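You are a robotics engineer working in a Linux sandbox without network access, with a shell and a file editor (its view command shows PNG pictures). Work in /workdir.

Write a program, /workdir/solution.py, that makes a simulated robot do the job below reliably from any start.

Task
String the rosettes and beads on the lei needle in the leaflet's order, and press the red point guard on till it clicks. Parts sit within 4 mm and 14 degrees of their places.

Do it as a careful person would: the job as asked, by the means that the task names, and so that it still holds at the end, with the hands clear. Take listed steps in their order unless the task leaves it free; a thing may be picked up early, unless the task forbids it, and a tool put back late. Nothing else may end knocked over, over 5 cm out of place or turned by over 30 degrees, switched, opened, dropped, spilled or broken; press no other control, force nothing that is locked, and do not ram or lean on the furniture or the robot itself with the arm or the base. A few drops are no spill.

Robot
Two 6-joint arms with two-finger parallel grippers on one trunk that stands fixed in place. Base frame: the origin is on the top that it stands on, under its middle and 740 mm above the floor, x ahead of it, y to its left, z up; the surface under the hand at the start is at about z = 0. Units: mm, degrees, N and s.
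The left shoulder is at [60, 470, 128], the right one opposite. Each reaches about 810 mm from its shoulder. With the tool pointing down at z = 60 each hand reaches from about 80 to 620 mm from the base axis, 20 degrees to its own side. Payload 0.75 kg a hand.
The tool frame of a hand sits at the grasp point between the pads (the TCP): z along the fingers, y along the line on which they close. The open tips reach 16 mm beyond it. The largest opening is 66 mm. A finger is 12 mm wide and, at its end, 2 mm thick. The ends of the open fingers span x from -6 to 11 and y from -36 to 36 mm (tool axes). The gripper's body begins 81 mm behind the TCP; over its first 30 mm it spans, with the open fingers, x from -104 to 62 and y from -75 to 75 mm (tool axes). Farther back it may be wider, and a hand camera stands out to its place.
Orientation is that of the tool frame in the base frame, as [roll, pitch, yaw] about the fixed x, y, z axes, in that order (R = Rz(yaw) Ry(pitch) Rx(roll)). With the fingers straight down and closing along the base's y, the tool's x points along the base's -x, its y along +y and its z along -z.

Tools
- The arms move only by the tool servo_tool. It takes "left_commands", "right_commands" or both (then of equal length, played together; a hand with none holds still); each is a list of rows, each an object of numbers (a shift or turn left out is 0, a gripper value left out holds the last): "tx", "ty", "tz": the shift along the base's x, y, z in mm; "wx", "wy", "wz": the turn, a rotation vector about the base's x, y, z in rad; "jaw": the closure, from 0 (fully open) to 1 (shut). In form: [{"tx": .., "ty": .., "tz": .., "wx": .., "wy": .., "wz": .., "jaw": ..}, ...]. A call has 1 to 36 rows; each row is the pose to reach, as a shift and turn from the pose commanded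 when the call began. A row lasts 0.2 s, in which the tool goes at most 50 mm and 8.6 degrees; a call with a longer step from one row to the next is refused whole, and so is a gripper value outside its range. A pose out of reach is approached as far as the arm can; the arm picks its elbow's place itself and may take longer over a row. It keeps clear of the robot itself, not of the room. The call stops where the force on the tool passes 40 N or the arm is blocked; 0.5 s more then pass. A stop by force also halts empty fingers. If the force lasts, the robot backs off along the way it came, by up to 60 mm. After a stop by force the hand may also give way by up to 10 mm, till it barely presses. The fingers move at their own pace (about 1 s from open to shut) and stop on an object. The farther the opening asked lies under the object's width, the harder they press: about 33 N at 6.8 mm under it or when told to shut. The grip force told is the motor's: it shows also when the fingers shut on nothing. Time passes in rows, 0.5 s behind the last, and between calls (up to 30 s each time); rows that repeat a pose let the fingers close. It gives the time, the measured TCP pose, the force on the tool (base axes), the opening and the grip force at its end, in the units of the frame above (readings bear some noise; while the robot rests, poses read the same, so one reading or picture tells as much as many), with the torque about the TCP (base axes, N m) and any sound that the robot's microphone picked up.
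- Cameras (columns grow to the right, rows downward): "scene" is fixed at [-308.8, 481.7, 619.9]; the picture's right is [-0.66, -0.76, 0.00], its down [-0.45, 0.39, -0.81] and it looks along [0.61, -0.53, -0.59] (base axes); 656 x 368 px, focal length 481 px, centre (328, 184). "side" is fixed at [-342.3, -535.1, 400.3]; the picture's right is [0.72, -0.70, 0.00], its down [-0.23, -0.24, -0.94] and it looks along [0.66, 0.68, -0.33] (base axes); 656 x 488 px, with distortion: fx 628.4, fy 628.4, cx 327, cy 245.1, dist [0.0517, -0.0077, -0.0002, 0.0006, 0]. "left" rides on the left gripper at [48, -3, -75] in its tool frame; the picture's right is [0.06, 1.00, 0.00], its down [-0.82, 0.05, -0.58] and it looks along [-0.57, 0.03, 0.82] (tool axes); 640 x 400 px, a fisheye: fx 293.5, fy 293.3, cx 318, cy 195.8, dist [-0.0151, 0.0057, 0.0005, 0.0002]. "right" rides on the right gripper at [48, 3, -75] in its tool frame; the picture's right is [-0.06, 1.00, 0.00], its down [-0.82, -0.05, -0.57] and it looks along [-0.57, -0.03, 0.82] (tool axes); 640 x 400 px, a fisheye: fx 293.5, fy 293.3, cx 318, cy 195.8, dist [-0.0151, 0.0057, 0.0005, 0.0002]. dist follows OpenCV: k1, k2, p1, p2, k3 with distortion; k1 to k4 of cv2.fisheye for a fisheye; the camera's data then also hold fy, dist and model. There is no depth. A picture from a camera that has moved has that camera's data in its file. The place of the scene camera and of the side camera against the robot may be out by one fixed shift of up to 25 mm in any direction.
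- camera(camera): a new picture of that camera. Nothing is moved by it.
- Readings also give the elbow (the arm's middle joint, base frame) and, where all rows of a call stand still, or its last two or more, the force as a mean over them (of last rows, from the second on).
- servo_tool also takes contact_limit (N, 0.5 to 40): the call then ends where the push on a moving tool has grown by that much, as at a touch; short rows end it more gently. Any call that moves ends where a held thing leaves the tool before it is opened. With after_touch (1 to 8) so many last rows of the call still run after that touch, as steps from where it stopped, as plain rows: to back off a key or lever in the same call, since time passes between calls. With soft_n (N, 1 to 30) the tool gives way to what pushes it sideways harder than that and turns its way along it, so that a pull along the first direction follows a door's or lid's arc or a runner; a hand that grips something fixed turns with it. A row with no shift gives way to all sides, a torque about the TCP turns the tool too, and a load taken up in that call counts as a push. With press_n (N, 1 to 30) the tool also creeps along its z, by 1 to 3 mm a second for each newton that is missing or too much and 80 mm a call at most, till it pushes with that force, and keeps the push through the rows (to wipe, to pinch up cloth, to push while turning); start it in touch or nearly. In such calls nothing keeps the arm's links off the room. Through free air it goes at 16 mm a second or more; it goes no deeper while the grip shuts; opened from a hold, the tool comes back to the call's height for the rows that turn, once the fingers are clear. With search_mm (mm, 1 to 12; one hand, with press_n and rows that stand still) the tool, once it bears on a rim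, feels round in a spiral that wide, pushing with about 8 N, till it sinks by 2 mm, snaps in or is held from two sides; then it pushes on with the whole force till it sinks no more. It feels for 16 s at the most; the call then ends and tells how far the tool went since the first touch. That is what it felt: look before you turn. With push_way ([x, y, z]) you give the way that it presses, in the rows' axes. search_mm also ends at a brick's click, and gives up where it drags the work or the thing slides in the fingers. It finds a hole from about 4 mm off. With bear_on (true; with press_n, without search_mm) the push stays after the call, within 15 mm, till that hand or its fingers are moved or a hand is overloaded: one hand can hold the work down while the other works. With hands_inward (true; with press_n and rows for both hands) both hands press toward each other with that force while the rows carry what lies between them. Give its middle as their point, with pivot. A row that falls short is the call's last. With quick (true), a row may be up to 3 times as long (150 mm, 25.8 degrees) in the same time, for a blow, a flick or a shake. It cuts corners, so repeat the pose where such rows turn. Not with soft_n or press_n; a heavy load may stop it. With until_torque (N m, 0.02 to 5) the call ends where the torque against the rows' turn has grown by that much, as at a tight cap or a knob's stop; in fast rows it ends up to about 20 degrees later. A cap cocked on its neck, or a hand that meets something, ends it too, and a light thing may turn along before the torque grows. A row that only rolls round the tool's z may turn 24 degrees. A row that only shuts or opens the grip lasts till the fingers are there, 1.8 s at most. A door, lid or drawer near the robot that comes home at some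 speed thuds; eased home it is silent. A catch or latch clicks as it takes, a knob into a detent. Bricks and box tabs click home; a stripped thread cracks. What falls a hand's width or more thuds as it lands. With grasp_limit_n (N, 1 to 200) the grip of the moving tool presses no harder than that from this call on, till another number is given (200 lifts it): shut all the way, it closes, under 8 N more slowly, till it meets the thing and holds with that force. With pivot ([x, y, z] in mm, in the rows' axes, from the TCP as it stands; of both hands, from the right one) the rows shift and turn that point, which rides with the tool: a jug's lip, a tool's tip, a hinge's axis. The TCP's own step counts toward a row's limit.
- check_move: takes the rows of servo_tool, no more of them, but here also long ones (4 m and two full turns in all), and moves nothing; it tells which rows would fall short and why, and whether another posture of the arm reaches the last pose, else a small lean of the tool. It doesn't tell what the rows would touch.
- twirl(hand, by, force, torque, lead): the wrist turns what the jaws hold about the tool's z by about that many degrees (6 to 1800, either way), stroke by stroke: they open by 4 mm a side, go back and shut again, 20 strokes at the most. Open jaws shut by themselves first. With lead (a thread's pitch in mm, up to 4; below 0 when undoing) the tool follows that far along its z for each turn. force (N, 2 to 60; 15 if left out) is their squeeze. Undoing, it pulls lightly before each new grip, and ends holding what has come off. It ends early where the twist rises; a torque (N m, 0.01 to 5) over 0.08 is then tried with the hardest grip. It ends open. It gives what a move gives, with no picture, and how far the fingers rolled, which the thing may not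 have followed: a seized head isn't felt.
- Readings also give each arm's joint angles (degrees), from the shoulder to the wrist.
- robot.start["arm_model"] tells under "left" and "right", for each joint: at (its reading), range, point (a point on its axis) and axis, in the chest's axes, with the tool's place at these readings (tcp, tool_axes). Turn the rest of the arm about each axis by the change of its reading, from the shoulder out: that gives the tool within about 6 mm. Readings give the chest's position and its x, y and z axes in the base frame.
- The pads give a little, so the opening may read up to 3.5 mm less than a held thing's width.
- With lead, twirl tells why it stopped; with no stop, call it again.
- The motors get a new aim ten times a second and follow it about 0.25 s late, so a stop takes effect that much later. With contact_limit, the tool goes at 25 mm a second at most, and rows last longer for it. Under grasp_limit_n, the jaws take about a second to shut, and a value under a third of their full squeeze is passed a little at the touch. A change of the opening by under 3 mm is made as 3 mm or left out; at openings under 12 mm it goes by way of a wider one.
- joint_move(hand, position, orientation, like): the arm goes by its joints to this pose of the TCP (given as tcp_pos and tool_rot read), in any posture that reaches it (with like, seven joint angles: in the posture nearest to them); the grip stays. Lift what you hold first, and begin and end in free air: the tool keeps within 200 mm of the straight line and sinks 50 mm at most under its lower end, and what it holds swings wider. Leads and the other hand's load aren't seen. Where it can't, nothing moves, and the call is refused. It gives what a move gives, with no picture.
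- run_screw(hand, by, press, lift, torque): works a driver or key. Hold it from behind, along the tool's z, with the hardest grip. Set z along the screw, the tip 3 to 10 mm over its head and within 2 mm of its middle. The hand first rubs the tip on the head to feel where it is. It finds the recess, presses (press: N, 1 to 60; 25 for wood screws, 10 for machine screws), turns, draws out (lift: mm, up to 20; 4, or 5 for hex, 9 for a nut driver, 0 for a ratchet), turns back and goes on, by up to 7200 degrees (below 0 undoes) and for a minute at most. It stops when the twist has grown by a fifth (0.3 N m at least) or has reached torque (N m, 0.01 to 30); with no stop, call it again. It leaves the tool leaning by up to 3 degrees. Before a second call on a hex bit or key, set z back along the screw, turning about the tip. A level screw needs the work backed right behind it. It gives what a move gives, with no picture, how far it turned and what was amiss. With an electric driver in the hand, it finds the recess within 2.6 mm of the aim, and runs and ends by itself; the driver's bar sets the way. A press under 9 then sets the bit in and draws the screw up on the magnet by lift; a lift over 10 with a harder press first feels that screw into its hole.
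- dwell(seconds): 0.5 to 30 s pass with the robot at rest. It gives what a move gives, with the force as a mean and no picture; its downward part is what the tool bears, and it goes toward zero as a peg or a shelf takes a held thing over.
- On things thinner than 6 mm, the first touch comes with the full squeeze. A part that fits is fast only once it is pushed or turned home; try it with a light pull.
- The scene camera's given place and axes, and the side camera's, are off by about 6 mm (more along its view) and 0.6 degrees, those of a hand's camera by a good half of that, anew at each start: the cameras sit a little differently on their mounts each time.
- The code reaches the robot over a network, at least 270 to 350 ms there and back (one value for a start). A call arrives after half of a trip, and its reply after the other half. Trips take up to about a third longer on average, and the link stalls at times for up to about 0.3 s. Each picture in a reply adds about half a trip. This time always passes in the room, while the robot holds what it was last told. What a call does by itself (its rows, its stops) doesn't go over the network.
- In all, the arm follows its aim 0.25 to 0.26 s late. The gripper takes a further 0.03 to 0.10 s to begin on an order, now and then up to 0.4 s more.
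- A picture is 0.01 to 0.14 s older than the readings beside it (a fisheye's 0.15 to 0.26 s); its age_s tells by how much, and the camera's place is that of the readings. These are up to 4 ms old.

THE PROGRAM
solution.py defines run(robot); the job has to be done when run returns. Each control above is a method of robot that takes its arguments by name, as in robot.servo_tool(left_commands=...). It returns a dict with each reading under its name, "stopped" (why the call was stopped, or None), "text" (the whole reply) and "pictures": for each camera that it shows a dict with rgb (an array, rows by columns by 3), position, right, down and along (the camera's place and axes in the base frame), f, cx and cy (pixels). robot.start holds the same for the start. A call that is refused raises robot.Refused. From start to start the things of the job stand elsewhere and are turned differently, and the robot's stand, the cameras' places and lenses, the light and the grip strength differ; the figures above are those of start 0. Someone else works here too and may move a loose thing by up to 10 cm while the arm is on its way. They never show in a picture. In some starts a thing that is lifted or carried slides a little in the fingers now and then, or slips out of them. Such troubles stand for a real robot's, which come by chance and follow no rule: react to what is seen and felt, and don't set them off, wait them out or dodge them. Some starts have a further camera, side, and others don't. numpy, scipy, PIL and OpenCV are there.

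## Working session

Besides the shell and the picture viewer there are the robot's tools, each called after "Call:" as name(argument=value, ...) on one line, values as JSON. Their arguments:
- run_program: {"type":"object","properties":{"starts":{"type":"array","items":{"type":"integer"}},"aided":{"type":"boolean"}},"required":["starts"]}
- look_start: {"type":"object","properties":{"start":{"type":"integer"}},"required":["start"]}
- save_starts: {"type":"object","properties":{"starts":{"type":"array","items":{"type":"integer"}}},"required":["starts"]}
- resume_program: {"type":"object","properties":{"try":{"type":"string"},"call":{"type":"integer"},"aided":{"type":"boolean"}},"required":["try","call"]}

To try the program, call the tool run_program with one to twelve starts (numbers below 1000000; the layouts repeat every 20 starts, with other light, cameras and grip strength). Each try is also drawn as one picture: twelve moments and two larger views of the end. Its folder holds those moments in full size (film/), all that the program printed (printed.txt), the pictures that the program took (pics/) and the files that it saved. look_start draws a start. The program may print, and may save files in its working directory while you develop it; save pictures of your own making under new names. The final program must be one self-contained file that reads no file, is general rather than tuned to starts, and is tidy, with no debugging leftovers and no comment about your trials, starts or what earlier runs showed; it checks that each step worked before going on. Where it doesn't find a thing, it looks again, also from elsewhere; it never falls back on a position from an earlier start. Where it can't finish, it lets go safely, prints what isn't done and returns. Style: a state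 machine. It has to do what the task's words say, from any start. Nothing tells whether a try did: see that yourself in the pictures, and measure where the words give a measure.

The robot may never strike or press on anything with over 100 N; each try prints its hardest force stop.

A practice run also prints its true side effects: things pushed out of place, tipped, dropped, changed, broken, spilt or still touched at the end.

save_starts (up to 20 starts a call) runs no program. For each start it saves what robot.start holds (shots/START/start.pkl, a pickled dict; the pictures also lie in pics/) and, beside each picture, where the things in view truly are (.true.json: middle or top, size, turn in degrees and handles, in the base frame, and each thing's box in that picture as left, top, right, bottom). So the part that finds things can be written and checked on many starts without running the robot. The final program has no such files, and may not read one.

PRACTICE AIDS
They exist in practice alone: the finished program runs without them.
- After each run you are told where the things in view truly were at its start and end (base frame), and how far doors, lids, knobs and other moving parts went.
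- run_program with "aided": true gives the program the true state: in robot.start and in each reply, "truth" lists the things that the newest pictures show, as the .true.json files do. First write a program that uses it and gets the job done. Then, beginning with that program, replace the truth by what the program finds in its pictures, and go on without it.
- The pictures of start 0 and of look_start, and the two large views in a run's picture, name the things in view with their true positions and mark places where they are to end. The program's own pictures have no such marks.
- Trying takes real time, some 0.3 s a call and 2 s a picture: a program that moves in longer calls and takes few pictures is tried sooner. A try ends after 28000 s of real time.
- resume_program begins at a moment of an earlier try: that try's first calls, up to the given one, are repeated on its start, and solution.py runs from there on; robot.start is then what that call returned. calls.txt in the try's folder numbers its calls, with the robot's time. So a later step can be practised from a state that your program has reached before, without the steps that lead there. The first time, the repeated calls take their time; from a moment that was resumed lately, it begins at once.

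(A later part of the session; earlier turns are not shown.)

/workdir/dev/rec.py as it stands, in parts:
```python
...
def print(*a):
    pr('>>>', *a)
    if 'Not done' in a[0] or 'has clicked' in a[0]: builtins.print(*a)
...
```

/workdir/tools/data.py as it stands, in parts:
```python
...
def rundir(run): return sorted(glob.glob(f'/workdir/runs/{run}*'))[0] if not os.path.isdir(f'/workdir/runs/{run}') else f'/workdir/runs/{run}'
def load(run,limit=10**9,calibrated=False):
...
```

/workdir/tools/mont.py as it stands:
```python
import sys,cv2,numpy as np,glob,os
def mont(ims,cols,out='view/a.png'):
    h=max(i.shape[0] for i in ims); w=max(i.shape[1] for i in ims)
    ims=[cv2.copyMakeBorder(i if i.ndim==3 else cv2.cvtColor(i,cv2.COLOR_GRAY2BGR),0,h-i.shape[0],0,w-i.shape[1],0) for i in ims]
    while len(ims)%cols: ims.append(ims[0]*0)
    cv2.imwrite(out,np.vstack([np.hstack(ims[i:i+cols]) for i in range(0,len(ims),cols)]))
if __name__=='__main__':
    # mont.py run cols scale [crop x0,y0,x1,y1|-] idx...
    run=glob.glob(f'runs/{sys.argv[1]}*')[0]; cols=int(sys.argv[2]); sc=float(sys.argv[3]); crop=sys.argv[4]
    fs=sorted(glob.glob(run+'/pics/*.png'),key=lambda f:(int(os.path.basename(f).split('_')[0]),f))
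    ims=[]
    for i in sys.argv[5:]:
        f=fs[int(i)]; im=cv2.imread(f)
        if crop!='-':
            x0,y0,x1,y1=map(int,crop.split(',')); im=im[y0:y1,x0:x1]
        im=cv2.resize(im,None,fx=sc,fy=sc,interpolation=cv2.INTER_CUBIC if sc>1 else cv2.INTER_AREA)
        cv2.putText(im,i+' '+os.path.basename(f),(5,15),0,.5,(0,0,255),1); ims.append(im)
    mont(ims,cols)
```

```bash
cd /workdir && cat src/h_job.py
```

```text
# ----------------------------------------------------------------------------- the job

OVERVIEW = [(290, 120, 310, -175, -25, 66), (350, 130, 310, -100, 25, 66), (250, 60, 300, -95, 35, 40),
            (130, 90, 300, -110, 25, 66), (170, 200, 300, -150, 30, 50), (280, 270, 300, -80, 35, 20),
            (240, 380, 300, 180, 15, 66), (300, 310, 310, 115, 10, 66)]  # left hand's x, y, z, heading, lean, opening
REST = np.array([300.0, 480.0, 320.0])
UNSEEN_EASEL = np.array([(-1, 0, 0, -480.0), (0, 0, 1, LEAFLET_TOP)])
UNSEEN_STAND = (300, 0, 300, NEEDLE_TIP + 18)
RETRY_SHIFTS = np.vstack([np.zeros((2, 2)), 1.5 * circle(6)[[0, 3, 1, 4, 2, 5]], 3.0 * circle(10)])
GRIPS = {"bead": 25.0, "guard": 20.0, "rosette": 8.0}
MOST_PUSH = 30.0
MOST_SETBACKS = 12


class Job:
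    """The state machine: each state does one step, checks it, and returns the state that follows."""

    def __init__(self, robot):
        self.arms = [Arm(robot, hand) for hand in HANDS]
        self.arm = None
        self.easel, self.board, self.pins, self.stand = UNSEEN_EASEL, None, [], None
        self.stations, self.loose, self.overview = {}, [], []
        self.grasp = self.held = None
        self.strung, self.setbacks, self.misses, self.tried = 0, 0, 0, []

    def run(self):
        state = self.survey
        while state:
            try:
                state = state()
            except Trouble as trouble:
                print(f"Setback: {trouble}.")
                self.setbacks += 1
                state = self.recover if self.setbacks <= MOST_SETBACKS else self.give_up

    # ---- states

    def survey(self):
        """Look the table over with both hands, calibrate the arms by what they see, and find the things."""
        self.stand, self.loose = None, []
        for arm in self.arms:
            self.rest(arm)
        for arm in self.arms:
            self.overview += self.look_over(arm)
            arm.white = neutral([view.rgb for view in self.overview if view.arm is arm])
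        found = [s for view in self.overview for s in sightings(view)]
        corners = [(view, *corner) for view in self.overview for corner in seen_corners(view)]
        groups = [group for group in grouped(found, 40) if len(group) >= 3]
        if len(groups) < 6:
            raise Trouble("too few things are in sight")
        adjust(self.arms, groups, corners)
        easel = find_easel(self.overview)
        if easel is None:
            raise Trouble("the leaflet is not in sight")
        self.easel = easel
        groups = self.confirmed(found)
        adjust(self.arms, groups, corners)
        things = [Thing(group[0].kind, located(group)) for group in groups]
        self.stand = next((replace(thing, axis=UP) for thing in things if thing.kind is STAND), None)
        if self.stand is None:
            raise Trouble("the needle stand is not in sight")
        self.loose = [thing for thing in things if thing.kind is not STAND]
        self.board, self.pins = lay_board(self.stand.place[:2], [t.place[:2] for t in self.loose if t.kind.form == "rosette"])
        return self.sight_needle

    def sight_needle(self):
        """Find, while the needle is still bare, where its point lies for each arm."""
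        for arm in self.arms[::-1]:
            if arm not in self.stations:
                self.stations[arm] = self.set_up_station(arm)
        self.setbacks = 0
        return self.choose

    def choose(self):
        """Decide which part comes next, and how to take it."""
        if self.strung == len(LEAFLET_ORDER):
            return self.press
        things = [thing for thing in self.loose if thing.kind is self.wanted()]
        if not things:
            return self.search
        self.grasp = self.best_grasp(things, ways_to_string) or self.best_grasp(things, ways_to_shift)
        if self.grasp is None:
            self.loose, self.tried = [thing for thing in self.loose if thing not in things], []
            raise Trouble(f"no hand can get at the {self.wanted().name}")
        return self.inspect

    def search(self):
        """Look for the wanted part all over the table."""
        found = []
        for arm in sorted(self.arms, key=lambda arm: arm is not self.arm):
            for view in self.look_over(arm):
                found += sightings(view, KINDS[:-1])
                self.take_note(found)
                if any(thing.kind is self.wanted() for thing in self.loose):
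                    return self.choose
        raise Trouble(f"the {self.wanted().name} is not in sight")

    def inspect(self):
        """Measure the part from two sides, and see that the grasp still suits it."""
        grasp, thing = self.grasp, self.grasp.thing
        self.tried.append(grasp)
        views = self.look_round(grasp.arm, grasp.tcp(), grasp.heading, grasp.lean, WIDEST)
        found = [s for view in views for s in sightings(view, KINDS[:-1])]
        guesses = [s.place() for s in found[::-1] if s.kind is thing.kind and norm(s.place() - thing.place) < 20]
        seen = None
        for place in [thing.place] + guesses:
            seen = seen or measure(views, Thing(thing.kind, place))
        if seen is None:
            self.loose.remove(thing)
            self.take_note(found)
            raise Trouble(f"the {thing.kind.name} is no longer where it was")
        thing.place, thing.axis = seen.place, seen.axis
        self.take_note(found)
        for heading, lean, upright in (ways_to_string if grasp.upright else ways_to_shift)(thing):
            if upright == grasp.upright and abs(wrapped(heading - grasp.heading)) < (8 if thing.stands() else 25) and abs(lean - grasp.lean) < 15:
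                self.grasp = Grasp(grasp.arm, thing, heading, lean, upright)
                if self.rate(self.grasp) is not None:
                    return self.take
        if len(self.tried) > 3 * MOST_SETBACKS:
            raise Trouble(f"the {thing.kind.name} looks different each time")
        return self.choose

    def take(self):
        """Go down round the part, grip it and lift it."""
        grasp, arm, thing = self.grasp, self.grasp.arm, self.grasp.thing
        self.go(arm, grasp.tcp() + 34 * UP, grasp.rot(), grasp.opening())
        seen = measure([arm.look()], thing, 0.5, 1.0)
        if seen is None or norm(seen.place - thing.place) > 4:
            raise Trouble(f"the {thing.kind.name} has moved")
        short = arm.lower(grasp.point(), seen.place, seen.place[2] + 8, 1.2)
        if short > 2.5:
            raise Trouble(f"the fingers met something beside the {thing.kind.name}")
        arm.grip(GRIPS[thing.kind.form])
        if not (-20 if thing.kind.form == "rosette" else -4) < arm.width - 2 * thing.kind.radius < 2:
            raise Trouble(f"the {thing.kind.name} is not properly between the fingers")
        p, rot = arm.pose()
        self.held = Thing(thing.kind, (seen.place - p) @ rot * [1, 0, 1], seen.axis @ rot)
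        self.loose.remove(thing)
        arm.lift(25)
        return self.carry if grasp.upright else self.lay_down

    def lay_down(self):
        """Lay the part down on a free spot, turned so that it can be taken for the needle."""
        self.set_down(lambda thing: self.best_grasp([thing], ways_to_string))
        return self.choose

    def carry(self):
        """Bring the part beside the needle, and see whether the stand is still in its place."""
        self.watch_stand(self.grasp.arm)
        return self.thread

    def thread(self):
        """Lower the part over the needle's point; if it is held up there, lift it and try a little aside."""
        arm, kind, station = self.grasp.arm, self.held.kind, self.stations[self.grasp.arm]
        tip, depth = station.tips[self.grasp.upright], 9.0 if kind is GUARD else kind.half + 8
        self.go(arm, *self.held_over(tip + HOVER * UP), None)
        for _ in range(3):
            self.check_hold()
            entry = self.held.place - kind.half * self.held_over(tip)[1][2]
            aside = np.r_[RETRY_SHIFTS[self.misses % len(RETRY_SHIFTS)], 0]
            short = arm.lower(entry, tip + aside - depth * UP, tip[2] + 3, 0.6)
            if short < (4.5 if kind is GUARD else 3) and self.check_hold() < 1.5:
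                station.tips[self.grasp.upright] = tip + 0.7 * aside
                return self.release
            self.misses += 1
            arm.lift(depth - short + 25)
        raise Trouble(f"the {kind.name} does not go over the needle's point")

    def release(self):
        """Let the part slide down, and see that it sits on the needle."""
        arm, kind = self.grasp.arm, self.held.kind
        arm.nudge(UP * max(arm.lag() - 3, 0) / 2)
        self.held = None
        arm.set_opening(self.grasp.opening())
        arm.lift(30)
        view = self.watch_stand(arm)
        if self.on_needle(view) is None:
            before = sum(thing.kind is kind for thing in self.loose)
            self.take_note([s for arm in self.arms for view in self.look_over(arm) for s in sightings(view, [kind])])
            if sum(thing.kind is kind for thing in self.loose) > max(before, LEAFLET_ORDER[self.strung + 1:].count(kind)):
                raise Trouble(f"the {kind.name} fell beside the needle")
        print(f"The {kind.name} is on the needle.")
        self.strung, self.setbacks, self.misses, self.tried = self.strung + 1, 0, 0, []
        return self.choose

    def press(self):
        """Press the guard home with the shut fingers."""
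        if any(arm.clicks for arm in self.arms):
            return self.finish
        guard = Thing(GUARD, self.tip() + 2 * UP, UP)
        above, ways = guard.place + (GUARD.half + FINGER_END) * UP, []
        for arm in self.arms:
            room = self.room(arm, arm_aside=True)
            ways += [(worth - 2 * abs(lean), arm, heading, lean) for heading in HEADINGS[::2] for lean in (0, -9, 9, -18, 18)
                     if (worth := merit(room, above + 8 * UP, attitude(heading, lean), 0, 30)) is not None]
        if not ways:
            raise Trouble("no hand can get above the point guard")
        _, arm, heading, lean = sorted(ways, key=lambda way: -way[0])[self.setbacks % len(ways)]
        seen = measure(self.look_round(arm, above - 15 * UP, heading, lean, 0), guard, 3.0, 2.0)
        if seen is None:
            raise Trouble("the point guard does not show on the needle")
        top, rot = seen.place + GUARD.half * UP, attitude(heading, lean)
        end = np.array([-GUARD.radius * np.sin(np.radians(lean)) / 2, 0, FINGER_END])
        self.go(arm, top - rot @ end + 30 * UP, rot, 0)
        arm.lower(end, top - 14 * UP, top[2] + 3, 0.5, MOST_PUSH)
        arm.lift(25)
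        if not arm.clicks:
            raise Trouble("the point guard has not clicked")
        return self.finish

    def finish(self):
        for arm in self.arms:
            self.rest(arm)
        print("The lei is strung and the point guard has clicked on.")

    def recover(self):
        """Get the hand clear after a setback, and go on from what it holds."""
        arm = self.arm
        if self.held is not None and not arm.holds():
            print(f"The {self.held.kind.name} has slipped out of the fingers.")
            self.held = None
        if arm is not None:
            if self.held is None and arm.shut:
                arm.set_opening(min(1.5 * arm.width + 14, WIDEST))
            if arm.pose()[0][2] < NEEDLE_TIP + HOVER:
                arm.lift(30)
        if self.held is not None:
            return self.carry if self.grasp.upright else self.lay_down
        if self.stand is None:
            return self.survey
        return self.choose if len(self.stations) == len(self.arms) else self.sight_needle

    def give_up(self):
        """Put down what the hand holds, clear the hands, and tell what is left undone."""
        steps = [self.recover, lambda: self.held and self.set_down(lambda thing: True)]
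        for step in steps + [lambda arm=arm: self.rest(arm) for arm in self.arms]:
            try:
                step()
            except Trouble as trouble:
                print(f"While clearing the hands: {trouble}.")
        left = [kind.name for kind in LEAFLET_ORDER[self.strung:]]
        print("Not done: " + (f"stringing {', '.join(left)}; " if left else "") + "pressing the point guard home.")

    # ---- what is where

    def wanted(self):
        return LEAFLET_ORDER[self.strung]

    def tip(self):
        return np.r_[self.stand.place[:2], NEEDLE_TIP]

    def stack_top(self):
        return COLLAR_TOP + sum(2 * kind.half for kind in LEAFLET_ORDER[:self.strung] if kind is not GUARD)

    def room(self, arm, thing=None, arm_aside=False):
        """What the arm has to keep clear of; on its way to a thing, that thing and its support do not count."""
        posts, solids = [UNSEEN_STAND], [self.easel]
        if self.stand is not None:
            foot, guarded = self.stand.place[:2], self.strung == len(LEAFLET_ORDER)
            posts = [(*foot, 7 if guarded else 3, NEEDLE_TIP + 13 * guarded), (*foot, BLUE.radius if self.strung else 10, self.stack_top())]
            posts += [other.post() for other in self.loose if other is not thing]
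            posts += [pin for pin in self.pins if thing is None or norm(pin[:2] - thing.place[:2]) > 8]
            if thing is None or norm(thing.place[:2] - foot) > STAND.radius:
                posts.append((*foot, STAND.radius, DISC_TOP))
            if thing is not None and outside(self.board[:4], thing.place) > 0:
                solids.append(self.board)
        other = self.arms[1 - self.arms.index(arm)]
        return Room(arm, None if arm_aside else other, posts, solids)

    def confirmed(self, found):
        """The groups of sightings that show a thing lying about, not one on the leaflet or on the needle."""
        def lies_about(sighting):
            eye, place = sighting.view.eye()[0], sighting.place()
            ray = np.linspace(place, eye, 60)
            if outside(self.easel[:3], place) == 0:
                return False
            return not self.strung or not np.any((norm(ray[:, :2] - self.stand.place[:2]) < 16) & (ray[:, 2] < self.stack_top()) & (ray[:, 2] > COLLAR_TOP))

        return [group for group in grouped([s for s in found if lies_about(s)], 14) if len(group) >= 2]

    def take_note(self, found):
        """Add the things that the sightings show in new places."""
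        for group in self.confirmed(found):
            thing = Thing(group[0].kind, located(group))
            if not any(other.kind is thing.kind and norm(other.place - thing.place) < 16 for other in self.loose):
                self.loose.append(thing)

    def rate(self, grasp):
        """The merit of a grasp, or None if it will not do."""
        station = self.stations[grasp.arm]
        if grasp.upright and (station is None or grasp.upright not in station.tips):
            return None
        worth = merit(self.room(grasp.arm, grasp.thing, arm_aside=True), grasp.tcp(), grasp.rot(), grasp.opening())
        if worth is None:
            return None
        if grasp.upright and grasp.thing.kind.form == "rosette":
            worth += 10 * ((grasp.heading - station.heading) % 90 == 0) + 4 * (grasp.heading == station.heading)
        return worth + 2 * (grasp.arm is self.arm)

    def best_grasp(self, things, ways):
        """The best grasp of any of these things; those tried before count for less, and none is tried a fourth time."""
        rated = []
        for grasp in (Grasp(arm, thing, *way) for thing in things for arm in self.arms for way in ways(thing)):
            here = [tried for tried in self.tried if norm(tried.thing.place - grasp.thing.place) < 16]
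            alike = sum(tried.arm is grasp.arm and abs(wrapped(tried.heading - grasp.heading)) < 20
                        and abs(tried.lean - grasp.lean) < 15 for tried in here)
            if alike < 3 and (worth := self.rate(grasp)) is not None:
                rated.append((worth - 3 * len(here) - 15 * alike, grasp))
        return max(rated, key=lambda pair: pair[0])[1] if rated else None

    # ---- moving and looking

    def reach(self, arm, p, rot, opening):
        """Move the hand to a pose, the other one standing aside; False if there is no clear way."""
        if arm is not self.arm and self.arm is not None:
            self.rest(self.arm)
        self.arm = arm
        q = arm.chain.solve(p, rot)
        load = 0 if self.held is None else self.held.kind.radius - 6
        legs = None if q is None else self.room(arm).route(q, max(arm.width, opening or 0), load)
        if legs is None:
            return False
        try:
            arm.travel(legs, opening)
        except OutOfReach:
            return False
        return True

    def go(self, arm, p, rot, opening):
        if not self.reach(arm, p, rot, opening):
            raise Trouble(f"the {arm.hand} hand has no clear way to {np.round(p)}")

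    def rest(self, arm):
        place = REST * [1, arm.side, 1]
        if norm(arm.pose()[0] - place) > 40:
            self.arm = arm
            self.go(arm, place, attitude(180, 0), None)

    def look_over(self, arm):
        """Views of the table from above; after setbacks they are taken from other places."""
        shift = min(12 * self.setbacks, 50) * flat(137 * self.setbacks)
        for x, y, z, heading, lean, opening in OVERVIEW:
            if self.reach(arm, [x, y * arm.side, z] + shift, attitude(heading * arm.side, lean), opening):
                yield arm.look()

    def look_round(self, arm, p, heading, lean, opening):
        """Two views, some way apart, from behind a pose."""
        views, rot = [], attitude(heading, lean)
        for offset in ((12, 32, 63), (12, -32, 63), (24, 0, 72), (-20, 25, 52), (-20, -25, 52), (-6, 0, 56), (-30, 0, 80)):
            if self.reach(arm, p - rot @ offset, rot, opening):
                views.append(arm.look())
            if len(views) == 2:
                return views
        raise Trouble(f"the {arm.hand} hand has no room to look round {np.round(p)}")

    def set_up_station(self, arm):
        """Choose the arm's heading at the needle and sight the point from all round; None if it is out of reach."""
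        room, options = self.room(arm, arm_aside=True), []
        for heading in HEADINGS:
            worths = {lean: merit(room, self.tip() + 8 * UP, attitude(heading, lean), 50) for lean in (STANDING_LEAN, LYING_LEAN)}
            for side in (-1, 1) * (worths[STANDING_LEAN] is not None):
                lookout = -60 * flat(heading) + side * 120 * flat(heading + 90) + HOVER * UP
                worth = merit(room, self.tip() + lookout, attitude(heading, STANDING_LEAN), WIDEST, 15)
                leans = [lean for lean in worths if worths[lean] is not None]
                if worth is not None:
                    options.append((worth / 2 + sum(worths[lean] + 100 for lean in leans), heading, lookout, leans))
        if not options:
            return None
        _, heading, lookout, leans = sorted(options, key=lambda option: -option[0])[self.setbacks % len(options)]
        station = Station(heading, lookout, self.stand, {})
        self.go(arm, self.tip() + lookout, attitude(heading, STANDING_LEAN), WIDEST)
        station.stand = seek(arm.look(), self.stand, lattice(105, 15))
        if station.stand is None:
            raise Trouble("the needle stand does not show")
        self.stand = station.stand
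        for lean in leans:
            rot, lines = attitude(heading, lean), []
            over = self.tip() + HOVER * UP - rot @ arm.camera_in_tool()[0] * [1, 1, 0]
            for angle in (225, 135, 45, 315, 180, 270, 90):
                if len(lines) < 4 and self.reach(arm, over + 27 * flat(heading + angle), rot, WIDEST):
                    view = arm.look()
                    stand = measure([view], self.stand, 1.0, 0.1)
                    lines += [line] if stand and (line := needle_line(view, stand)) else []
            if len(lines) >= 3:
                normals, offsets = map(np.array, zip(*lines))
                point = np.linalg.lstsq(normals, offsets, rcond=None)[0]
                if np.abs(normals @ point - offsets).max() < 0.8:
                    station.tips[lean] = np.r_[point, NEEDLE_TIP]
        if len(station.tips) < len(leans) and self.setbacks < 4:
            raise Trouble("the needle's point does not show clearly")
        return station

    def watch_stand(self, arm):
        """Look at the stand from the arm's lookout and follow it if it has moved; gives that view."""
        station = self.stations[arm]
        for _ in range(3):
            self.go(arm, np.r_[station.stand.place[:2], NEEDLE_TIP] + station.lookout, attitude(station.heading, STANDING_LEAN), None)
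            view = arm.look()
            seen = seek(view, station.stand, lattice(105, 15), 0.2)
            if seen is None:
                raise Trouble("the needle stand does not show")
            shift = (seen.place - station.stand.place) * [1, 1, 0]
            if norm(shift) > 1.0:
                station.tips = {lean: tip + shift for lean, tip in station.tips.items()}
                self.stand = station.stand = replace(station.stand, place=station.stand.place + shift)
            if norm(shift) < 10:
                break
        return view

    def on_needle(self, view):
        """The wanted part, if the view shows it on top of the others."""
        kind = self.wanted()
        height = NEEDLE_TIP + 2 if kind is GUARD else self.stack_top() + kind.half
        expected = Thing(kind, np.r_[self.stations[view.arm].tips[STANDING_LEAN][:2], height], UP)
        seen = seek(view, expected, [UP * rise for rise in (-6, -3, 3, 6)], 2.0, 3.0)
        return seen if seen and norm(seen.place - expected.place) < 8 else None

    def held_over(self, place):
        """The pose at which the hand holds its part upright, with its middle at this place."""
        rot = attitude(self.stations[self.grasp.arm].heading, self.grasp.upright)
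        axis = rot @ self.held.axis
        if self.held.kind.form == "bead":
            axis *= np.sign(axis[2])
        if angle_between(axis, UP) > 4:
            rot = swing(axis, UP) @ rot
        return place - rot @ self.held.place, rot

    def check_hold(self):
        """Measure how the part sits between the fingers; gives how far it has shifted there since it was last seen."""
        arm, before = self.grasp.arm, self.held
        view = arm.look()
        p, rot = arm.pose()
        squash = max(1 - (arm.width + 1.4) / (2 * before.kind.radius), 0) * (before.kind.form == "rosette")
        expected = Thing(before.kind, p + rot @ before.place, rot @ before.axis, pinch=np.sqrt(squash) * rot[:, 1])
        seen = seek(view, expected, lattice(9, 7), 0.7, 8.0)
        if not arm.holds() or seen is None:
            raise Trouble(f"the {before.kind.name} does not show between the fingers")
        self.held = Thing(before.kind, (seen.place - p) @ rot, seen.axis @ rot)
        return norm(seen.place - expected.place) + np.radians(angle_between(seen.axis, expected.axis)) * 3

    def set_down(self, suits):
        """Put the held part down on the nearest free spot of the board where it suits."""
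        grasp, arm, kind = self.grasp, self.grasp.arm, self.held.kind
        height = BOARD_TOP + (kind.half if grasp.thing.stands() else kind.radius)
        room = self.room(arm)
        spots = [spot for spot in self.stand.place * [1, 1, 0] + height * UP + lattice(320, 19)
                 if (self.board[:4, :3] @ spot - self.board[:4, 3]).max() < -25 and norm(spot - self.stand.place) > 120
                 and (norm(room.posts[:, :2] - spot[:2]) - room.posts[:, 2]).min() > kind.radius + 20]
        for spot in sorted(spots, key=lambda spot: norm(spot - arm.pose()[0]))[:30]:
            for heading in sorted(HEADINGS[::2], key=lambda heading: abs(wrapped(heading - grasp.heading))):
                rot = attitude(heading, grasp.lean)
                p, thing = spot - rot @ self.held.place, Thing(kind, spot, rot @ self.held.axis)
                if (merit(room, p, rot, grasp.opening()) or 0) > 20 and suits(thing) and self.reach(arm, p + HOVER * UP, rot, None):
                    arm.lower(self.held.place, spot - 1.5 * UP, height + 5, 2.0)
                    self.held = None
                    self.loose.append(thing)
                    arm.set_opening(grasp.opening())
                    return arm.lift(30)
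        raise Trouble(f"there is no free spot for the {kind.name}")


def run(robot):
    Job(robot).run()
```

```bash
cd /workdir && cat dev/rec.py dev/part.py dev/res.py tools/build.py tools/log.sh tools/crops.py tools/data.py; ls runs | tail -30; nproc; free -g
```

```text
import pickle, os, sys, time, traceback, builtins
np.set_printoptions(suppress=True, linewidth=220, precision=2)
_OUT = []; NOTE = ['']; CALLS = [0]; JOB = [None]; TRUTH = [None]
def pr(*a, f='out.txt'):
    with open(f, 'a') as fh: builtins.print(*a, file=fh)
def print(*a):
    pr('>>>', *a)
    if 'Not done' in a[0] or 'has clicked' in a[0]: builtins.print(*a)
NV = [0]
def _look(self):
    CALLS[0] += 1
    rep = self.robot.camera(camera=self.hand); pic = rep['pictures'][self.hand]
    v = View(self, pic); v.truth = TRUTH[0] = rep.get('truth'); v.index = NV[0]; NV[0] += 1
    f = sys._getframe(1); tag = f.f_code.co_name + '<' + f.f_back.f_code.co_name
    r = dict(hand=self.hand, q=self.q.copy(), width=self.width, truth=v.truth, errors=self.errors.copy(), white=self.white, tag=tag, note=NOTE[0], call=CALLS[0])
    r['pic'] = dict(pic); r['pic']['rgb'] = cv2.imencode('.png', np.asarray(pic['rgb']))[1]
    with open('views.pkl', 'ab') as fh: pickle.dump(r, fh)
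    return v
Arm.look = _look
_note = Arm.note
def note(self, reply):
    _note(self, reply)
    if reply is self.robot.start: return
    CALLS[0] += 1; self.squeeze = reply[self.hand + '_gripper_force']
    if 'out of reach' in reply['text']: pr('    OOR', [l for l in reply['text'].split('\n') if 'out of reach' in l], np.degrees(self.q).round())
    if reply.get('heard') or reply.get('stopped'): pr('    call', CALLS[0], 'heard', reply.get('heard'), 'stopped', reply.get('stopped'), 'w', self.width, 'F', self.force, 'at', self.pose()[0])
    if TRACE: TRACE[-1].append(np.r_[self.pose()[0] + self.pose()[1] @ TRACE[0][0] - TRACE[0][1], self.force[2], self.chain.pose(self.q)[0]])
Arm.note = note
TRACE = []
_lower = Arm.lower
def lower(self, point, goal, gate, tolerance, push=None):
    p, R = self.pose(); TRACE[:] = [(point, goal), [np.r_[p + R @ point - goal, self.force[2], 0, 0, 0]]]; c0 = CALLS[0]; out = None; lag0 = self.lag()
    try:
        out = _lower(self, point, goal, gate, tolerance, push); return out
    finally:
        T = np.array(TRACE[1]); TRACE.clear(); g = gate - goal[2]; ent = T[(T[:, 2] < g + 0.3) & (T[:, 2] > g - 6)]
        pr('    lower calls %d-%d short %s start %s lag %.0f>%.0f entry %.2f after %.2f end %s Fz %.1f rot %.1f' % (c0, CALLS[0], out if out is None else round(out, 1), T[0, :3].round(0), lag0, self.lag(), norm(ent[:, :2]).max() if len(ent) else -1,
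           norm(T[T[:, 2] < g, :2]).max() if (T[:, 2] < g).any() else -1, T[-1, :3].round(1), T[-1, 3], np.degrees(norm(turn_vector(self.aim[1] @ self.chain.pose(self.q)[1].T)))))
        pr(NOTE[0], c0, self.hand, 'gate', g, '\n', T[:, :4].T.round(1), f='trace.txt')
Arm.lower = lower
_measure = measure
def measure(views, thing, *a):
    measure.info = None; m = _measure(views, thing, *a); i = measure.info
    with open('meas.pkl', 'ab') as fh: pickle.dump(([v.index for v in views], thing.kind.name, thing.place, thing.axis, a + (thing.pinch,), sys._getframe(1).f_code.co_name + '<' + sys._getframe(2).f_code.co_name, m and (m.place, m.axis, m.scale), i and i[:3]), fh)
    s = '    %s v%s %s: ' % (sys._getframe(2 if sys._getframe(1).f_code.co_name == 'seek' else 1).f_code.co_name, [v.index for v in views], thing.kind.name)
    if m is None: s += 'NONE %s' % (i and ('%.2f' % i[0], i[1]),)
    else:
        s += 'd%s tilt %.0f fit %.2f n%s m%s s%.2f' % ((m.place - thing.place).round(1), angle_between(m.axis, UP), i[0], i[1], [int(x) for x in i[2]], m.scale)
        T = [t for t in views[-1].truth or [] if thing.kind.name in t['name']]
        if T:
            t = min(T, key=lambda t: norm(np.array(t['centre']) - m.place)); c = np.array(t['centre'], float)
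            s += ' | err %s true %s tilt %s' % ((m.place - c)[:2 if thing.kind is STAND else 3].round(1), c, t['tilt'])
    if not (thing.kind is STAND and m and 'set_up' in s): pr(s)
    return m
def _state(name):
    f = getattr(Job, name)
    def g(self):
        JOB[0] = self; NOTE[0] = (name, self.strung); c = CALLS[0]; gr = self.grasp
        if name in ('choose', 'survey', 'search', 'recover', 'press'):
            with open('job.pkl', 'ab') as fh: pickle.dump((c, name, snapshot(self)), fh)
        if name not in ('take', 'carry', 'release'): pr('[%d] %s %d' % (c, name, self.strung), '%s %s h%.0f l%.0f u%s %s' % (gr.thing.kind.name, gr.arm.hand, gr.heading, gr.lean, gr.upright, gr.thing.place.round()) if name == 'inspect' else '')
        try: return f(self)
        except Trouble: raise
        except Exception: pr(traceback.format_exc()); raise
        finally:
            if name == 'survey': pr('    things', [(t.kind.name[:9], *map(int, t.place)) for t in self.loose], self.stand and self.stand.place)
            if name == 'sight_needle': pr('    stations', [s and (s.heading, s.stand.place, s.tips) for s in self.stations.values()])
            if name == 'take': pr('    width %.1f squeeze %.1f held' % (gr.arm.width, gr.arm.squeeze), self.held and self.held.place, 'wanted', gr.point())
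    g.__name__ = name; setattr(Job, name, g)
for _n in 'survey sight_needle choose search inspect take lay_down carry thread release press finish recover give_up'.split(): _state(_n)
def snapshot(j):
    T = lambda t: t and (t.kind.name, t.place, t.axis)
    return dict(arms=[(a.errors, a.white, a.aim, a.mount, a.clicks, a.q, a.width, a.shut) for a in j.arms], arm=j.arm and j.arm.hand, easel=j.easel, board=j.board, pins=j.pins, stand=T(j.stand), loose=[T(t) for t in j.loose], strung=j.strung,
                stations={a.hand: s and (s.heading, s.lookout, T(s.stand), dict(s.tips)) for a, s in j.stations.items()})
def restore(j, d):
    K = {k.name: k for k in KINDS}; T = lambda t: t and Thing(K[t[0]], t[1], t[2]); A = {a.hand: a for a in j.arms}
    for a, x in zip(j.arms, d['arms']): a.errors, a.white, a.aim, a.mount, a.clicks, a.q, a.width, a.shut = x
    j.arm = A.get(d['arm']); j.easel, j.board, j.pins, j.stand, j.loose, j.strung = d['easel'], d['board'], d['pins'], T(d['stand']), [T(t) for t in d['loose']], d['strung']
    j.stations = {A[h]: s and Station(s[0], s[1], T(s[2]), s[3]) for h, s in d['stations'].items()}
def dump_start(robot): pickle.dump({k: v for k, v in robot.start.items()}, open('start.pkl', 'wb'))
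def run(robot):
    dump_start(robot); t = time.time(); Job(robot).run(); pr('real time %.0f cpu %.0f' % (time.time() - t, time.process_time()))
def run(robot):
    global LEAFLET_ORDER
    dump_start(robot); t = time.time()
    import json, glob
    T = {(x['name'], tuple(x['centre'])): x for x in robot.start['truth']}.values()
    K = {'large black bead': BLACK, 'purple bead': PURPLE, 'green bead': GREEN}
    lying = [x for x in T if x['name'] in K and 20 < x['tilt'] < 160]
    standing = [np.array(x['centre']) for x in T if x['name'] in K and not 20 < x['tilt'] < 160]
    LEAFLET_ORDER = tuple(K[x['name']] for x in lying) + (GUARD,); pr([k.name for k in LEAFLET_ORDER])
    best = Job.best_grasp
    Job.best_grasp = lambda self, things, ways: best(self, [t for t in things if all(norm(t.place - s) > 15 for s in standing)] or things, ways)
    Job(robot).run(); pr('real time %.0f cpu %.0f' % (time.time() - t, time.process_time()))
def run(robot):
    d, call = open('/workdir/dev/resume.txt').read().split()[:2]; call = int(call); d = '/workdir/' + d
    st = pickle.load(open(d + '/start.pkl', 'rb')); pickle.dump(st, open('start.pkl', 'wb')); now = robot.start
    class R0: start = st
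    job = Job(R0); snap = None
    with open(d + '/job.pkl', 'rb') as fh:
        while True:
            try: c, name, s = pickle.load(fh)
            except EOFError: break
            if c == call and snap is None: snap = name, s
    restore(job, snap[1]); CALLS[0] = call
    for a in job.arms:
        a.robot = robot; a.squeeze = 0
        if a.hand + '_tcp_pos' in now: _note(a, now)
    job.survey_, job.survey = job.survey, getattr(job, snap[0]); t = time.time()
    job.run(); pr('real time %.0f cpu %.0f' % (time.time() - t, time.process_time()))
import sys,glob,os
os.chdir('/workdir')
s=''.join(open(f).read() for f in sorted(glob.glob('src/[a-z]_*.py')))
open('tools/sol.py','w').write(s)
if len(sys.argv)>1 and sys.argv[1]!='final': s+='\n\n'+''.join(open(f'dev/{a}.py').read() for a in sys.argv[1:])
if len(sys.argv)>1: open('solution.py','w').write(s)
#!/bin/bash
# log.sh run from-pattern n
sed -n "/$2/,\$p" runs/$1/out.txt | grep -v "^\[[0-9]*\] \(choose\|recover\)\|watch_stand\|stations\|things" | sed 's/point guard/guard/; s/ bead//; s/ rosette//; s/  */ /g; s/; the commanded pose is now the measured one//; s/lower calls/lower/; s/\[ /[/g; s/ \]/]/g; s/\.\([] ]\)/\1/g' | cut -c1-170 | head -${3:-60}
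import sys,pickle,cv2,numpy as np,glob
sys.path.insert(0,'/workdir/tools'); from mont import mont
# crops.py run cols scale crop idx...   (views.pkl)
run=sorted(glob.glob(f'/workdir/runs/{sys.argv[1]}*'))[0]; cols=int(sys.argv[2]); sc=float(sys.argv[3]); crop=sys.argv[4]
V=[]
with open(run+'/views.pkl','rb') as f:
    while True:
        try: V.append(pickle.load(f))
        except EOFError: break
ims=[]
for i in map(int,sys.argv[5:] or range(len(V))):
    v=V[i]; im=cv2.imdecode(v['pic']['rgb'],1)[:,:,::-1]
    if crop!='-':
        x0,y0,x1,y1=map(int,crop.split(',')); im=im[y0:y1,x0:x1]
    im=cv2.resize(im,None,fx=sc,fy=sc,interpolation=cv2.INTER_CUBIC if sc>1 else cv2.INTER_AREA).copy()
    cv2.putText(im,'%d %s w%.1f'%(i,v['tag'].split('<')[0],v['width']),(5,15),0,0.5,(0,0,255),1); ims.append(im)
mont(ims,cols,'/workdir/view/a.png')
import sys,pickle,glob,os,json
sys.path.insert(0,'/workdir/tools'); sys.path.insert(0,'/workdir')
import sol; from sol import *
from mont import mont
np.set_printoptions(suppress=True,linewidth=200,precision=2)
class Fake:
    class Refused(Exception): pass
    def __init__(s,start): s.start=start
def rundir(run): return sorted(glob.glob(f'/workdir/runs/{run}*'))[0] if not os.path.isdir(f'/workdir/runs/{run}') else f'/workdir/runs/{run}'
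def load(run,limit=10**9,calibrated=False):
    d=rundir(run); robot=Fake(pickle.load(open(d+'/start.pkl','rb'))); arms={h:Arm(robot,h) for h in HANDS}; views=[]
    with open(d+'/views.pkl','rb') as f:
        while len(views)<limit:
            try: r=pickle.load(f)
            except EOFError: break
            a=arms[r['hand']]; a.q=r['q']; a.width=r['width']; r['pic']['rgb']=cv2.imdecode(r['pic']['rgb'],1)
            if calibrated: a.errors=r['errors']
            v=View(a,r['pic']); v.truth=r['truth']; v.tag=r['tag']; v.note=r['note']; v.index=len(views); views.append(v)
    return robot,arms,views
def bgr(v): return np.ascontiguousarray(v.rgb[...,::-1])
def label(im,t): cv2.putText(im,str(t),(5,15),0,.5,(0,0,255),1); return im
def layout(n):
    T={}
    for f in glob.glob(f'/workdir/shots/{n%20}/pics/*.true.json'):
        for t in json.load(open(f))['things']: T[(t['name'],tuple(t['centre']))]=t
    return list(T.values())
011_start0
012_start0
013_start0
014_start0
015_start2
015_start6
016_start1189
016_start12
016_start14
016_start17
016_start18
016_start221
016_start7
016_start8
017_start12
017_start7
018_start0
019_start0
020_start0
021_start0
021_start12
021_start7
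022_start7
023_start7
024_start0
024_start12
024_start16
024_start18
024_start7
024_start8
2
               total        used        free      shared  buff/cache   available
Mem:               3           0           3           0           0           3
Swap:              0           0           0
```

```bash
cd /workdir && python3 tools/build.py && tools/log.sh 024_start18 "inspect 1 point\|inspect 2 point" 50; python3 tools/crops.py 024_start18 3 1 - 49 50 53 54 57 58
```

```text
[180] inspect 1 guard right h-15 l30 u30.0 [272 -130 17]
 inspect v[47, 48] guard: d[-3.3 0.1 -1.1] tilt 83 fit 0.13 n[60, 60] m[0, 0] s0.97 | err [-1.6 0.2 0] true [270 -130 16] tilt 90
[184] inspect 1 guard right h144 l-25 u58.0 [268 -130 16]
 inspect v[49, 50] guard: d[5.8 -3.6 1.1] tilt 91 fit 0.68 n[60, 60] m[0, 0] s0.98 | err [4.3 -3.4 1.2] true [270 -130 16] tilt 90
[190] inspect 1 guard right h-37 l-33 u58.0 [274 -133 17]
 inspect v[51, 52] guard: d[-5.1 4.8 0.1] tilt 90 fit 0.12 n[60, 60] m[0, 0] s0.97 | err [-0.9 1.5 1.3] true [270 -130 16] tilt 90
[195] inspect 1 guard right h142 l-32 u58.0 [269 -129 17]
 inspect v[53, 54] guard: d[4.5 -4.5 -1.3] tilt 48 fit 1.02 n[57, 56] m[0, 0] s0.99 | err [3.7 -3.1 0] true [270 -130 16] tilt 90
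[200] inspect 1 guard right h-37 l10 u58.0 [274 -133 16]
 inspect v[55, 56] guard: NONE ('1.34', [60, 52])
 inspect v[55, 56] guard: d[-0.7 -0 2.2] tilt 86 fit 0.16 n[60, 60] m[0, 0] s0.98 | err [-1 0.9 0.2] true [270 -130 16] tilt 90
[205] inspect 1 guard right h142 l-28 u58.0 [269 -129 16]
 inspect v[57, 58] guard: d[5.2 -4.4 1.1] tilt 91 fit 0.65 n[60, 60] m[0, 0] s0.98 | err [4.3 -3.5 1.3] true [270 -130 16] tilt 90
[210] inspect 1 guard right h-38 l-33 u58.0 [274 -133 17]
 inspect v[59, 60] guard: NONE ('1.34', [57, 56])
 inspect v[59, 60] guard: d[1.2 -2.7 3.9] tilt 91 fit 0.14 n[60, 60] m[0, 0] s0.97 | err [-0.6 1.1 1.9] true [270 -130 16] tilt 90
[215] inspect 1 guard right h142 l30 uNone [269 -129 18]
 inspect v[61, 62] guard: d[2.1 -1.9 -1.7] tilt 92 fit 0.12 n[60, 60] m[0, 0] s0.98 | err [1.5 -0.8 0.2] true [270 -130 16] tilt 90
 take v[63] guard: d[0.2 -0 -0.2] tilt 89 fit 0.21 n[60] m[0] s0.99 | err [1.7 -0.9 -0] true [270 -130 16] tilt 90
 lower 222-231 short 0.0 start [0 -3 32] lag -2>3 entry 1.90 after 1.90 end [-1.7 -0.8 -0.4] Fz -0.6 rot 0.9
 width 13.1 squeeze 18.8 held [-2.33 0 12.83] wanted [-2.7 0 13.59]
[234] lay_down 1 
 lower 235-249 short 1.2 start [-2 -1 49] lag -1>11 entry 0.82 after 0.82 end [0.6 0.5 1.2] Fz 12.3 rot 0.9
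[251] inspect 1 guard right h120 l-30 u58.0 [282 -143 16]
 inspect v[64, 65] guard: d[3.2 -2.6 0.4] tilt 51 fit 1.09 n[56, 58] m[0, 0] s0.99 | err [2.8 -3.8 0.4] true [282 -142 16] tilt 90
[255] inspect 1 guard right h-65 l-21 u30.0 [285 -146 16]
 inspect v[66, 67] guard: d[-1.7 4.8 0.4] tilt 58 fit 1.18 n[59, 60] m[0, 0] s0.99 | err [1 1.1 0.8] true [282 -142 16] tilt 90
[260] inspect 1 guard right h126 l0 u58.0 [283 -141 17]
 inspect v[68, 69] guard: d[0.4 -2.2 -0.3] tilt 87 fit 0.21 n[60, 60] m[0, 0] s0.98 | err [1.5 -1.1 0.5] true [282 -142 16] tilt 90
[265] inspect 1 guard right h119 l-29 u58.0 [283 -143 16]
 inspect v[70, 71] guard: d[0.5 -2 0.9] tilt 51 fit 1.02 n[56, 58] m[0, 0] s0.98 | err [2 -3.2 1.4] true [282 -142 16] tilt 90
[269] inspect 1 guard right h-63 l7 u58.0 [284 -145 17]
 inspect v[72, 73] guard: d[-1.9 4.9 -1.3] tilt 84 fit 0.23 n[60, 60] m[0, 0] s0.99 | err [0.1 1.7 0.1] true [282 -142 16] tilt 90
[274] inspect 1 guard right h119 l-26 u58.0 [282 -140 16]
 inspect v[74, 75] guard: d[2.9 -6.2 1.6] tilt 91 fit 0.70 n[60, 60] m[0, 0] s0.98 | err [3 -4.5 1.7] true [282 -142 16] tilt 90
[279] inspect 1 guard right h-61 l-33 u58.0 [285 -146 18]
 inspect v[76, 77] guard: NONE ('1.29', [58, 56])
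 inspect v[76, 77] guard: d[-0.3 -1.4 2.6] tilt 91 fit 0.11 n[60, 60] m[0, 0] s0.98 | err [0 2.8 0.6] true [282 -142 16] tilt 90
[284] inspect 1 guard right h119 l30 uNone [282 -139 17]
 inspect v[78, 79] guard: d[1.6 -3.7 -0.3] tilt 89 fit 0.18 n[60, 60] m[0, 0] s0.97 | err [1.6 -0.9 0.3] true [282 -142 16] tilt 90
 take v[80] guard: d[0.2 -0.1 -0.2] tilt 87 fit 0.13 n[60] m[0] s0.98 | err [1.8 -1 0] true [282 -142 16] tilt 90
 lower 291-301 short 0.0 start [-1 -3 33] lag -1>5 entry 0.90 after 1.75 end [-1.6 -0.6 -0.7] Fz -0.1 rot 1.3
 width 13.0 squeeze 18.6 held [-3.05 0 12.31] wanted [-2.7 0 13.59]
[304] lay_down 1 
 lower 305-318 short 1.5 start [1 -3 50] lag 1>10 entry 0.50 after 0.50 end [0.1 0.4 1.5] Fz 8.5 rot 1.1
[320] inspect 1 guard right h90 l-28 u58.0 [282 -143 16]
 inspect v[81, 82] guard: d[0.9 -2.4 1.2] tilt 50 fit 1.04 n[59, 57] m[0, 0] s0.98 | err [0.5 -4.5 1.2] true [282 -141 16] tilt 90
[324] inspect 1 guard right h-89 l-20 u30.0 [282 -146 17]
 inspect v[83, 84] guard: d[0.4 4.8 -0.3] tilt 58 fit 0.98 n[59, 60] m[0, 0] s0.99 | err [0.9 0.2 0.9] true [282 -141 16] tilt 90
[329] inspect 1 guard right h88 l0 u58.0 [283 -141 17]
```

View /workdir/view/a.png

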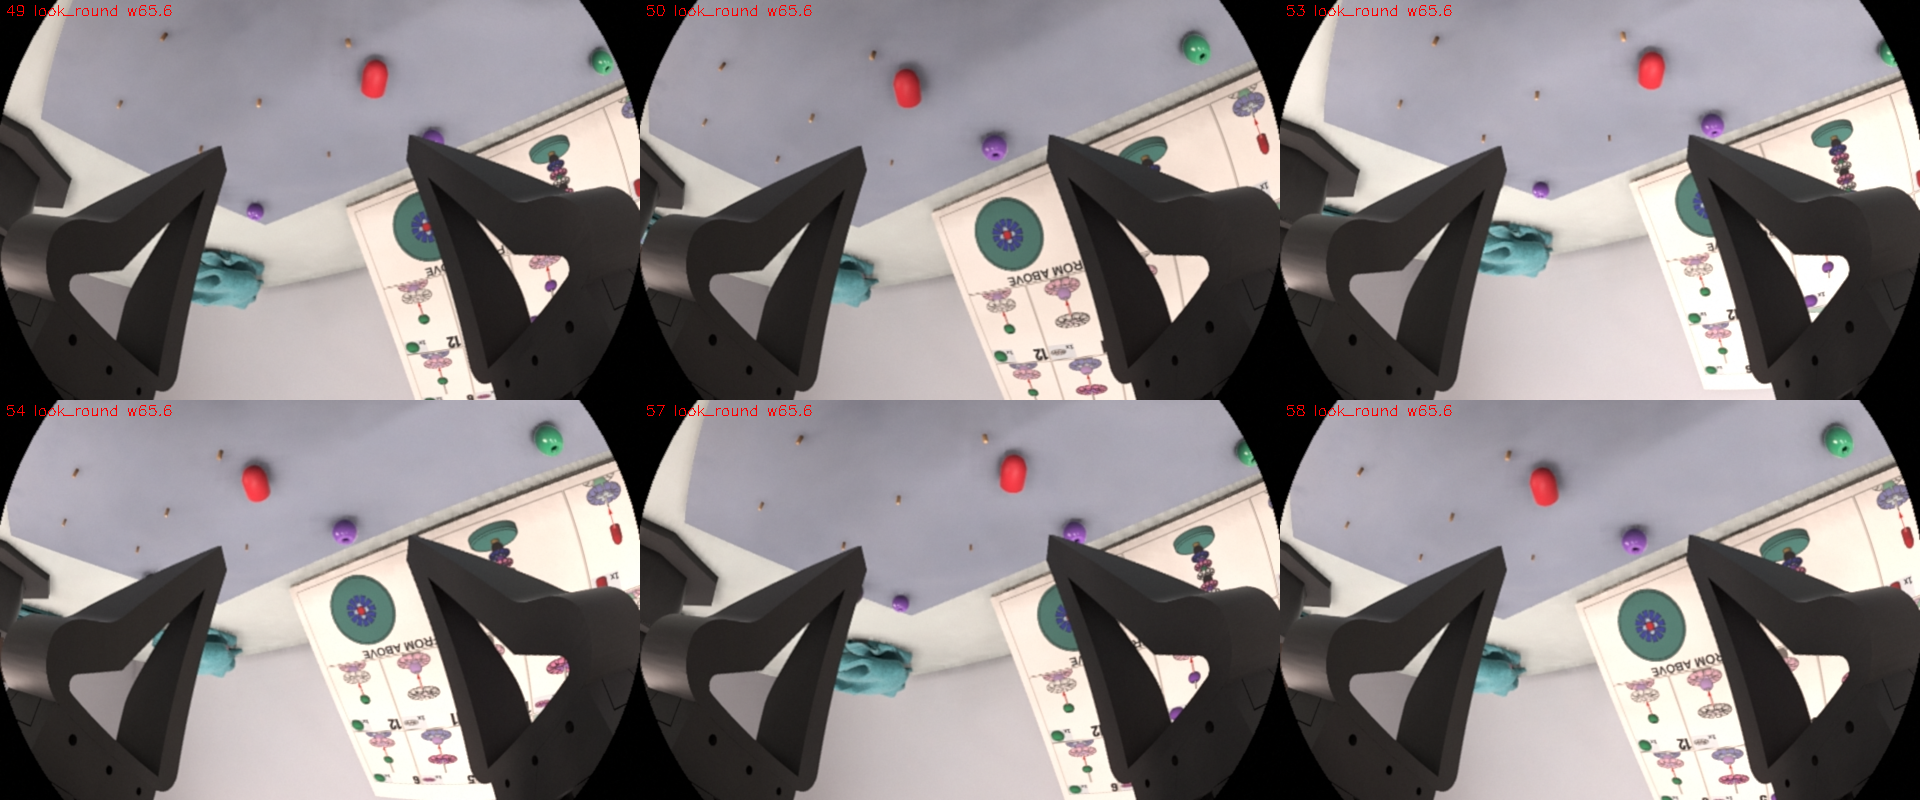

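```bash
cd /workdir && cat > /tmp/g1.py <<'EOF'
import sys; sys.path.insert(0,'/workdir/tools')
from data import *
r,arms,V=load('024_start18',55,True)
for t in V[49].truth:
    if 'guard' in t['name'] or 'green' in t['name']: print(t)
import pickle
M=[]
with open(rundir('024_start18')+'/meas.pkl','rb') as f:
    while True:
        try: M.append(pickle.load(f))
        except EOFError: break
for m in M:
    if 'guard' in m[1] and m[0][0]<56: print(m)
EOF
python3 /tmp/g1.py; cat runs/024_start18/printed.txt | head; ls runs/024_start18
```

```text
{'name': 'green bead', 'centre': [210.0, 0.0, 42.0], 'size': [18.0, 18.0, 14.0], 'yaw': -24.0, 'tilt': 0, 'foot_top_z': [35.0, 49.0]}
{'name': 'green bead', 'centre': [337.0, 23.0, 16.0], 'size': [18.0, 18.0, 14.0], 'yaw': -49.0, 'tilt': 0, 'foot_top_z': [9.0, 23.0]}
{'name': 'point guard', 'centre': [270.0, -130.0, 16.0], 'size': [14.0, 14.0, 21.0], 'yaw': -128.0, 'tilt': 90, 'foot_top_z': [8.0, 24.0]}
([47, 48], 'point guard', array([ 271.71, -129.93,   17.12]), None, ((0.0, 0.0, 0.0),), 'inspect<g', (array([ 268.45, -129.78,   16.02]), array([-0.8 ,  0.58,  0.13]), np.float64(0.9738399197588777)), (np.float64(0.1323536472807591), [60, 60], [False, False]))
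([49, 50], 'point guard', array([ 268.45, -129.78,   16.02]), None, ((0.0, 0.0, 0.0),), 'inspect<g', (array([ 274.28, -133.38,   17.15]), array([ 0.79, -0.61, -0.01]), np.float64(0.9777501522647505)), (np.float64(0.6782602954830852), [60, 60], [False, False]))
([51, 52], 'point guard', array([ 274.28, -133.38,   17.15]), None, ((0.0, 0.0, 0.0),), 'inspect<g', (array([ 269.14, -128.54,   17.29]), array([-0.79,  0.61, -0.01]), np.float64(0.9725313973135202)), (np.float64(0.11582320279921171), [60, 60], [False, False]))
([53, 54], 'point guard', array([ 269.14, -128.54,   17.29]), None, ((0.0, 0.0, 0.0),), 'inspect<g', (array([ 273.66, -133.07,   16.04]), array([ 0.59, -0.45,  0.67]), np.float64(0.9852212829858541)), (np.float64(1.0173527305131491), [57, 56], [False, False]))
([55, 56], 'point guard', array([ 273.66, -133.07,   16.04]), None, ((0.0, 0.0, 0.0),), 'inspect<g', None, (np.float64(1.3387417796075551), [60, 52], [False, False]))
([55, 56], 'point guard', array([ 269.72, -129.06,   14.  ]), None, ((0.0, 0.0, 0.0),), 'inspect<g', (array([ 269.03, -129.11,   16.16]), array([-0.79,  0.61,  0.08]), np.float64(0.9823707289630021)), (np.float64(0.16071063421541865), [60, 60], [False, False]))
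Not done: stringing point guard; pressing the point guard home.
calls.txt
film
film.png
job.pkl
meas.pkl
out.txt
pics
printed.txt
solution.py
start.pkl
trace.txt
views.pkl
```

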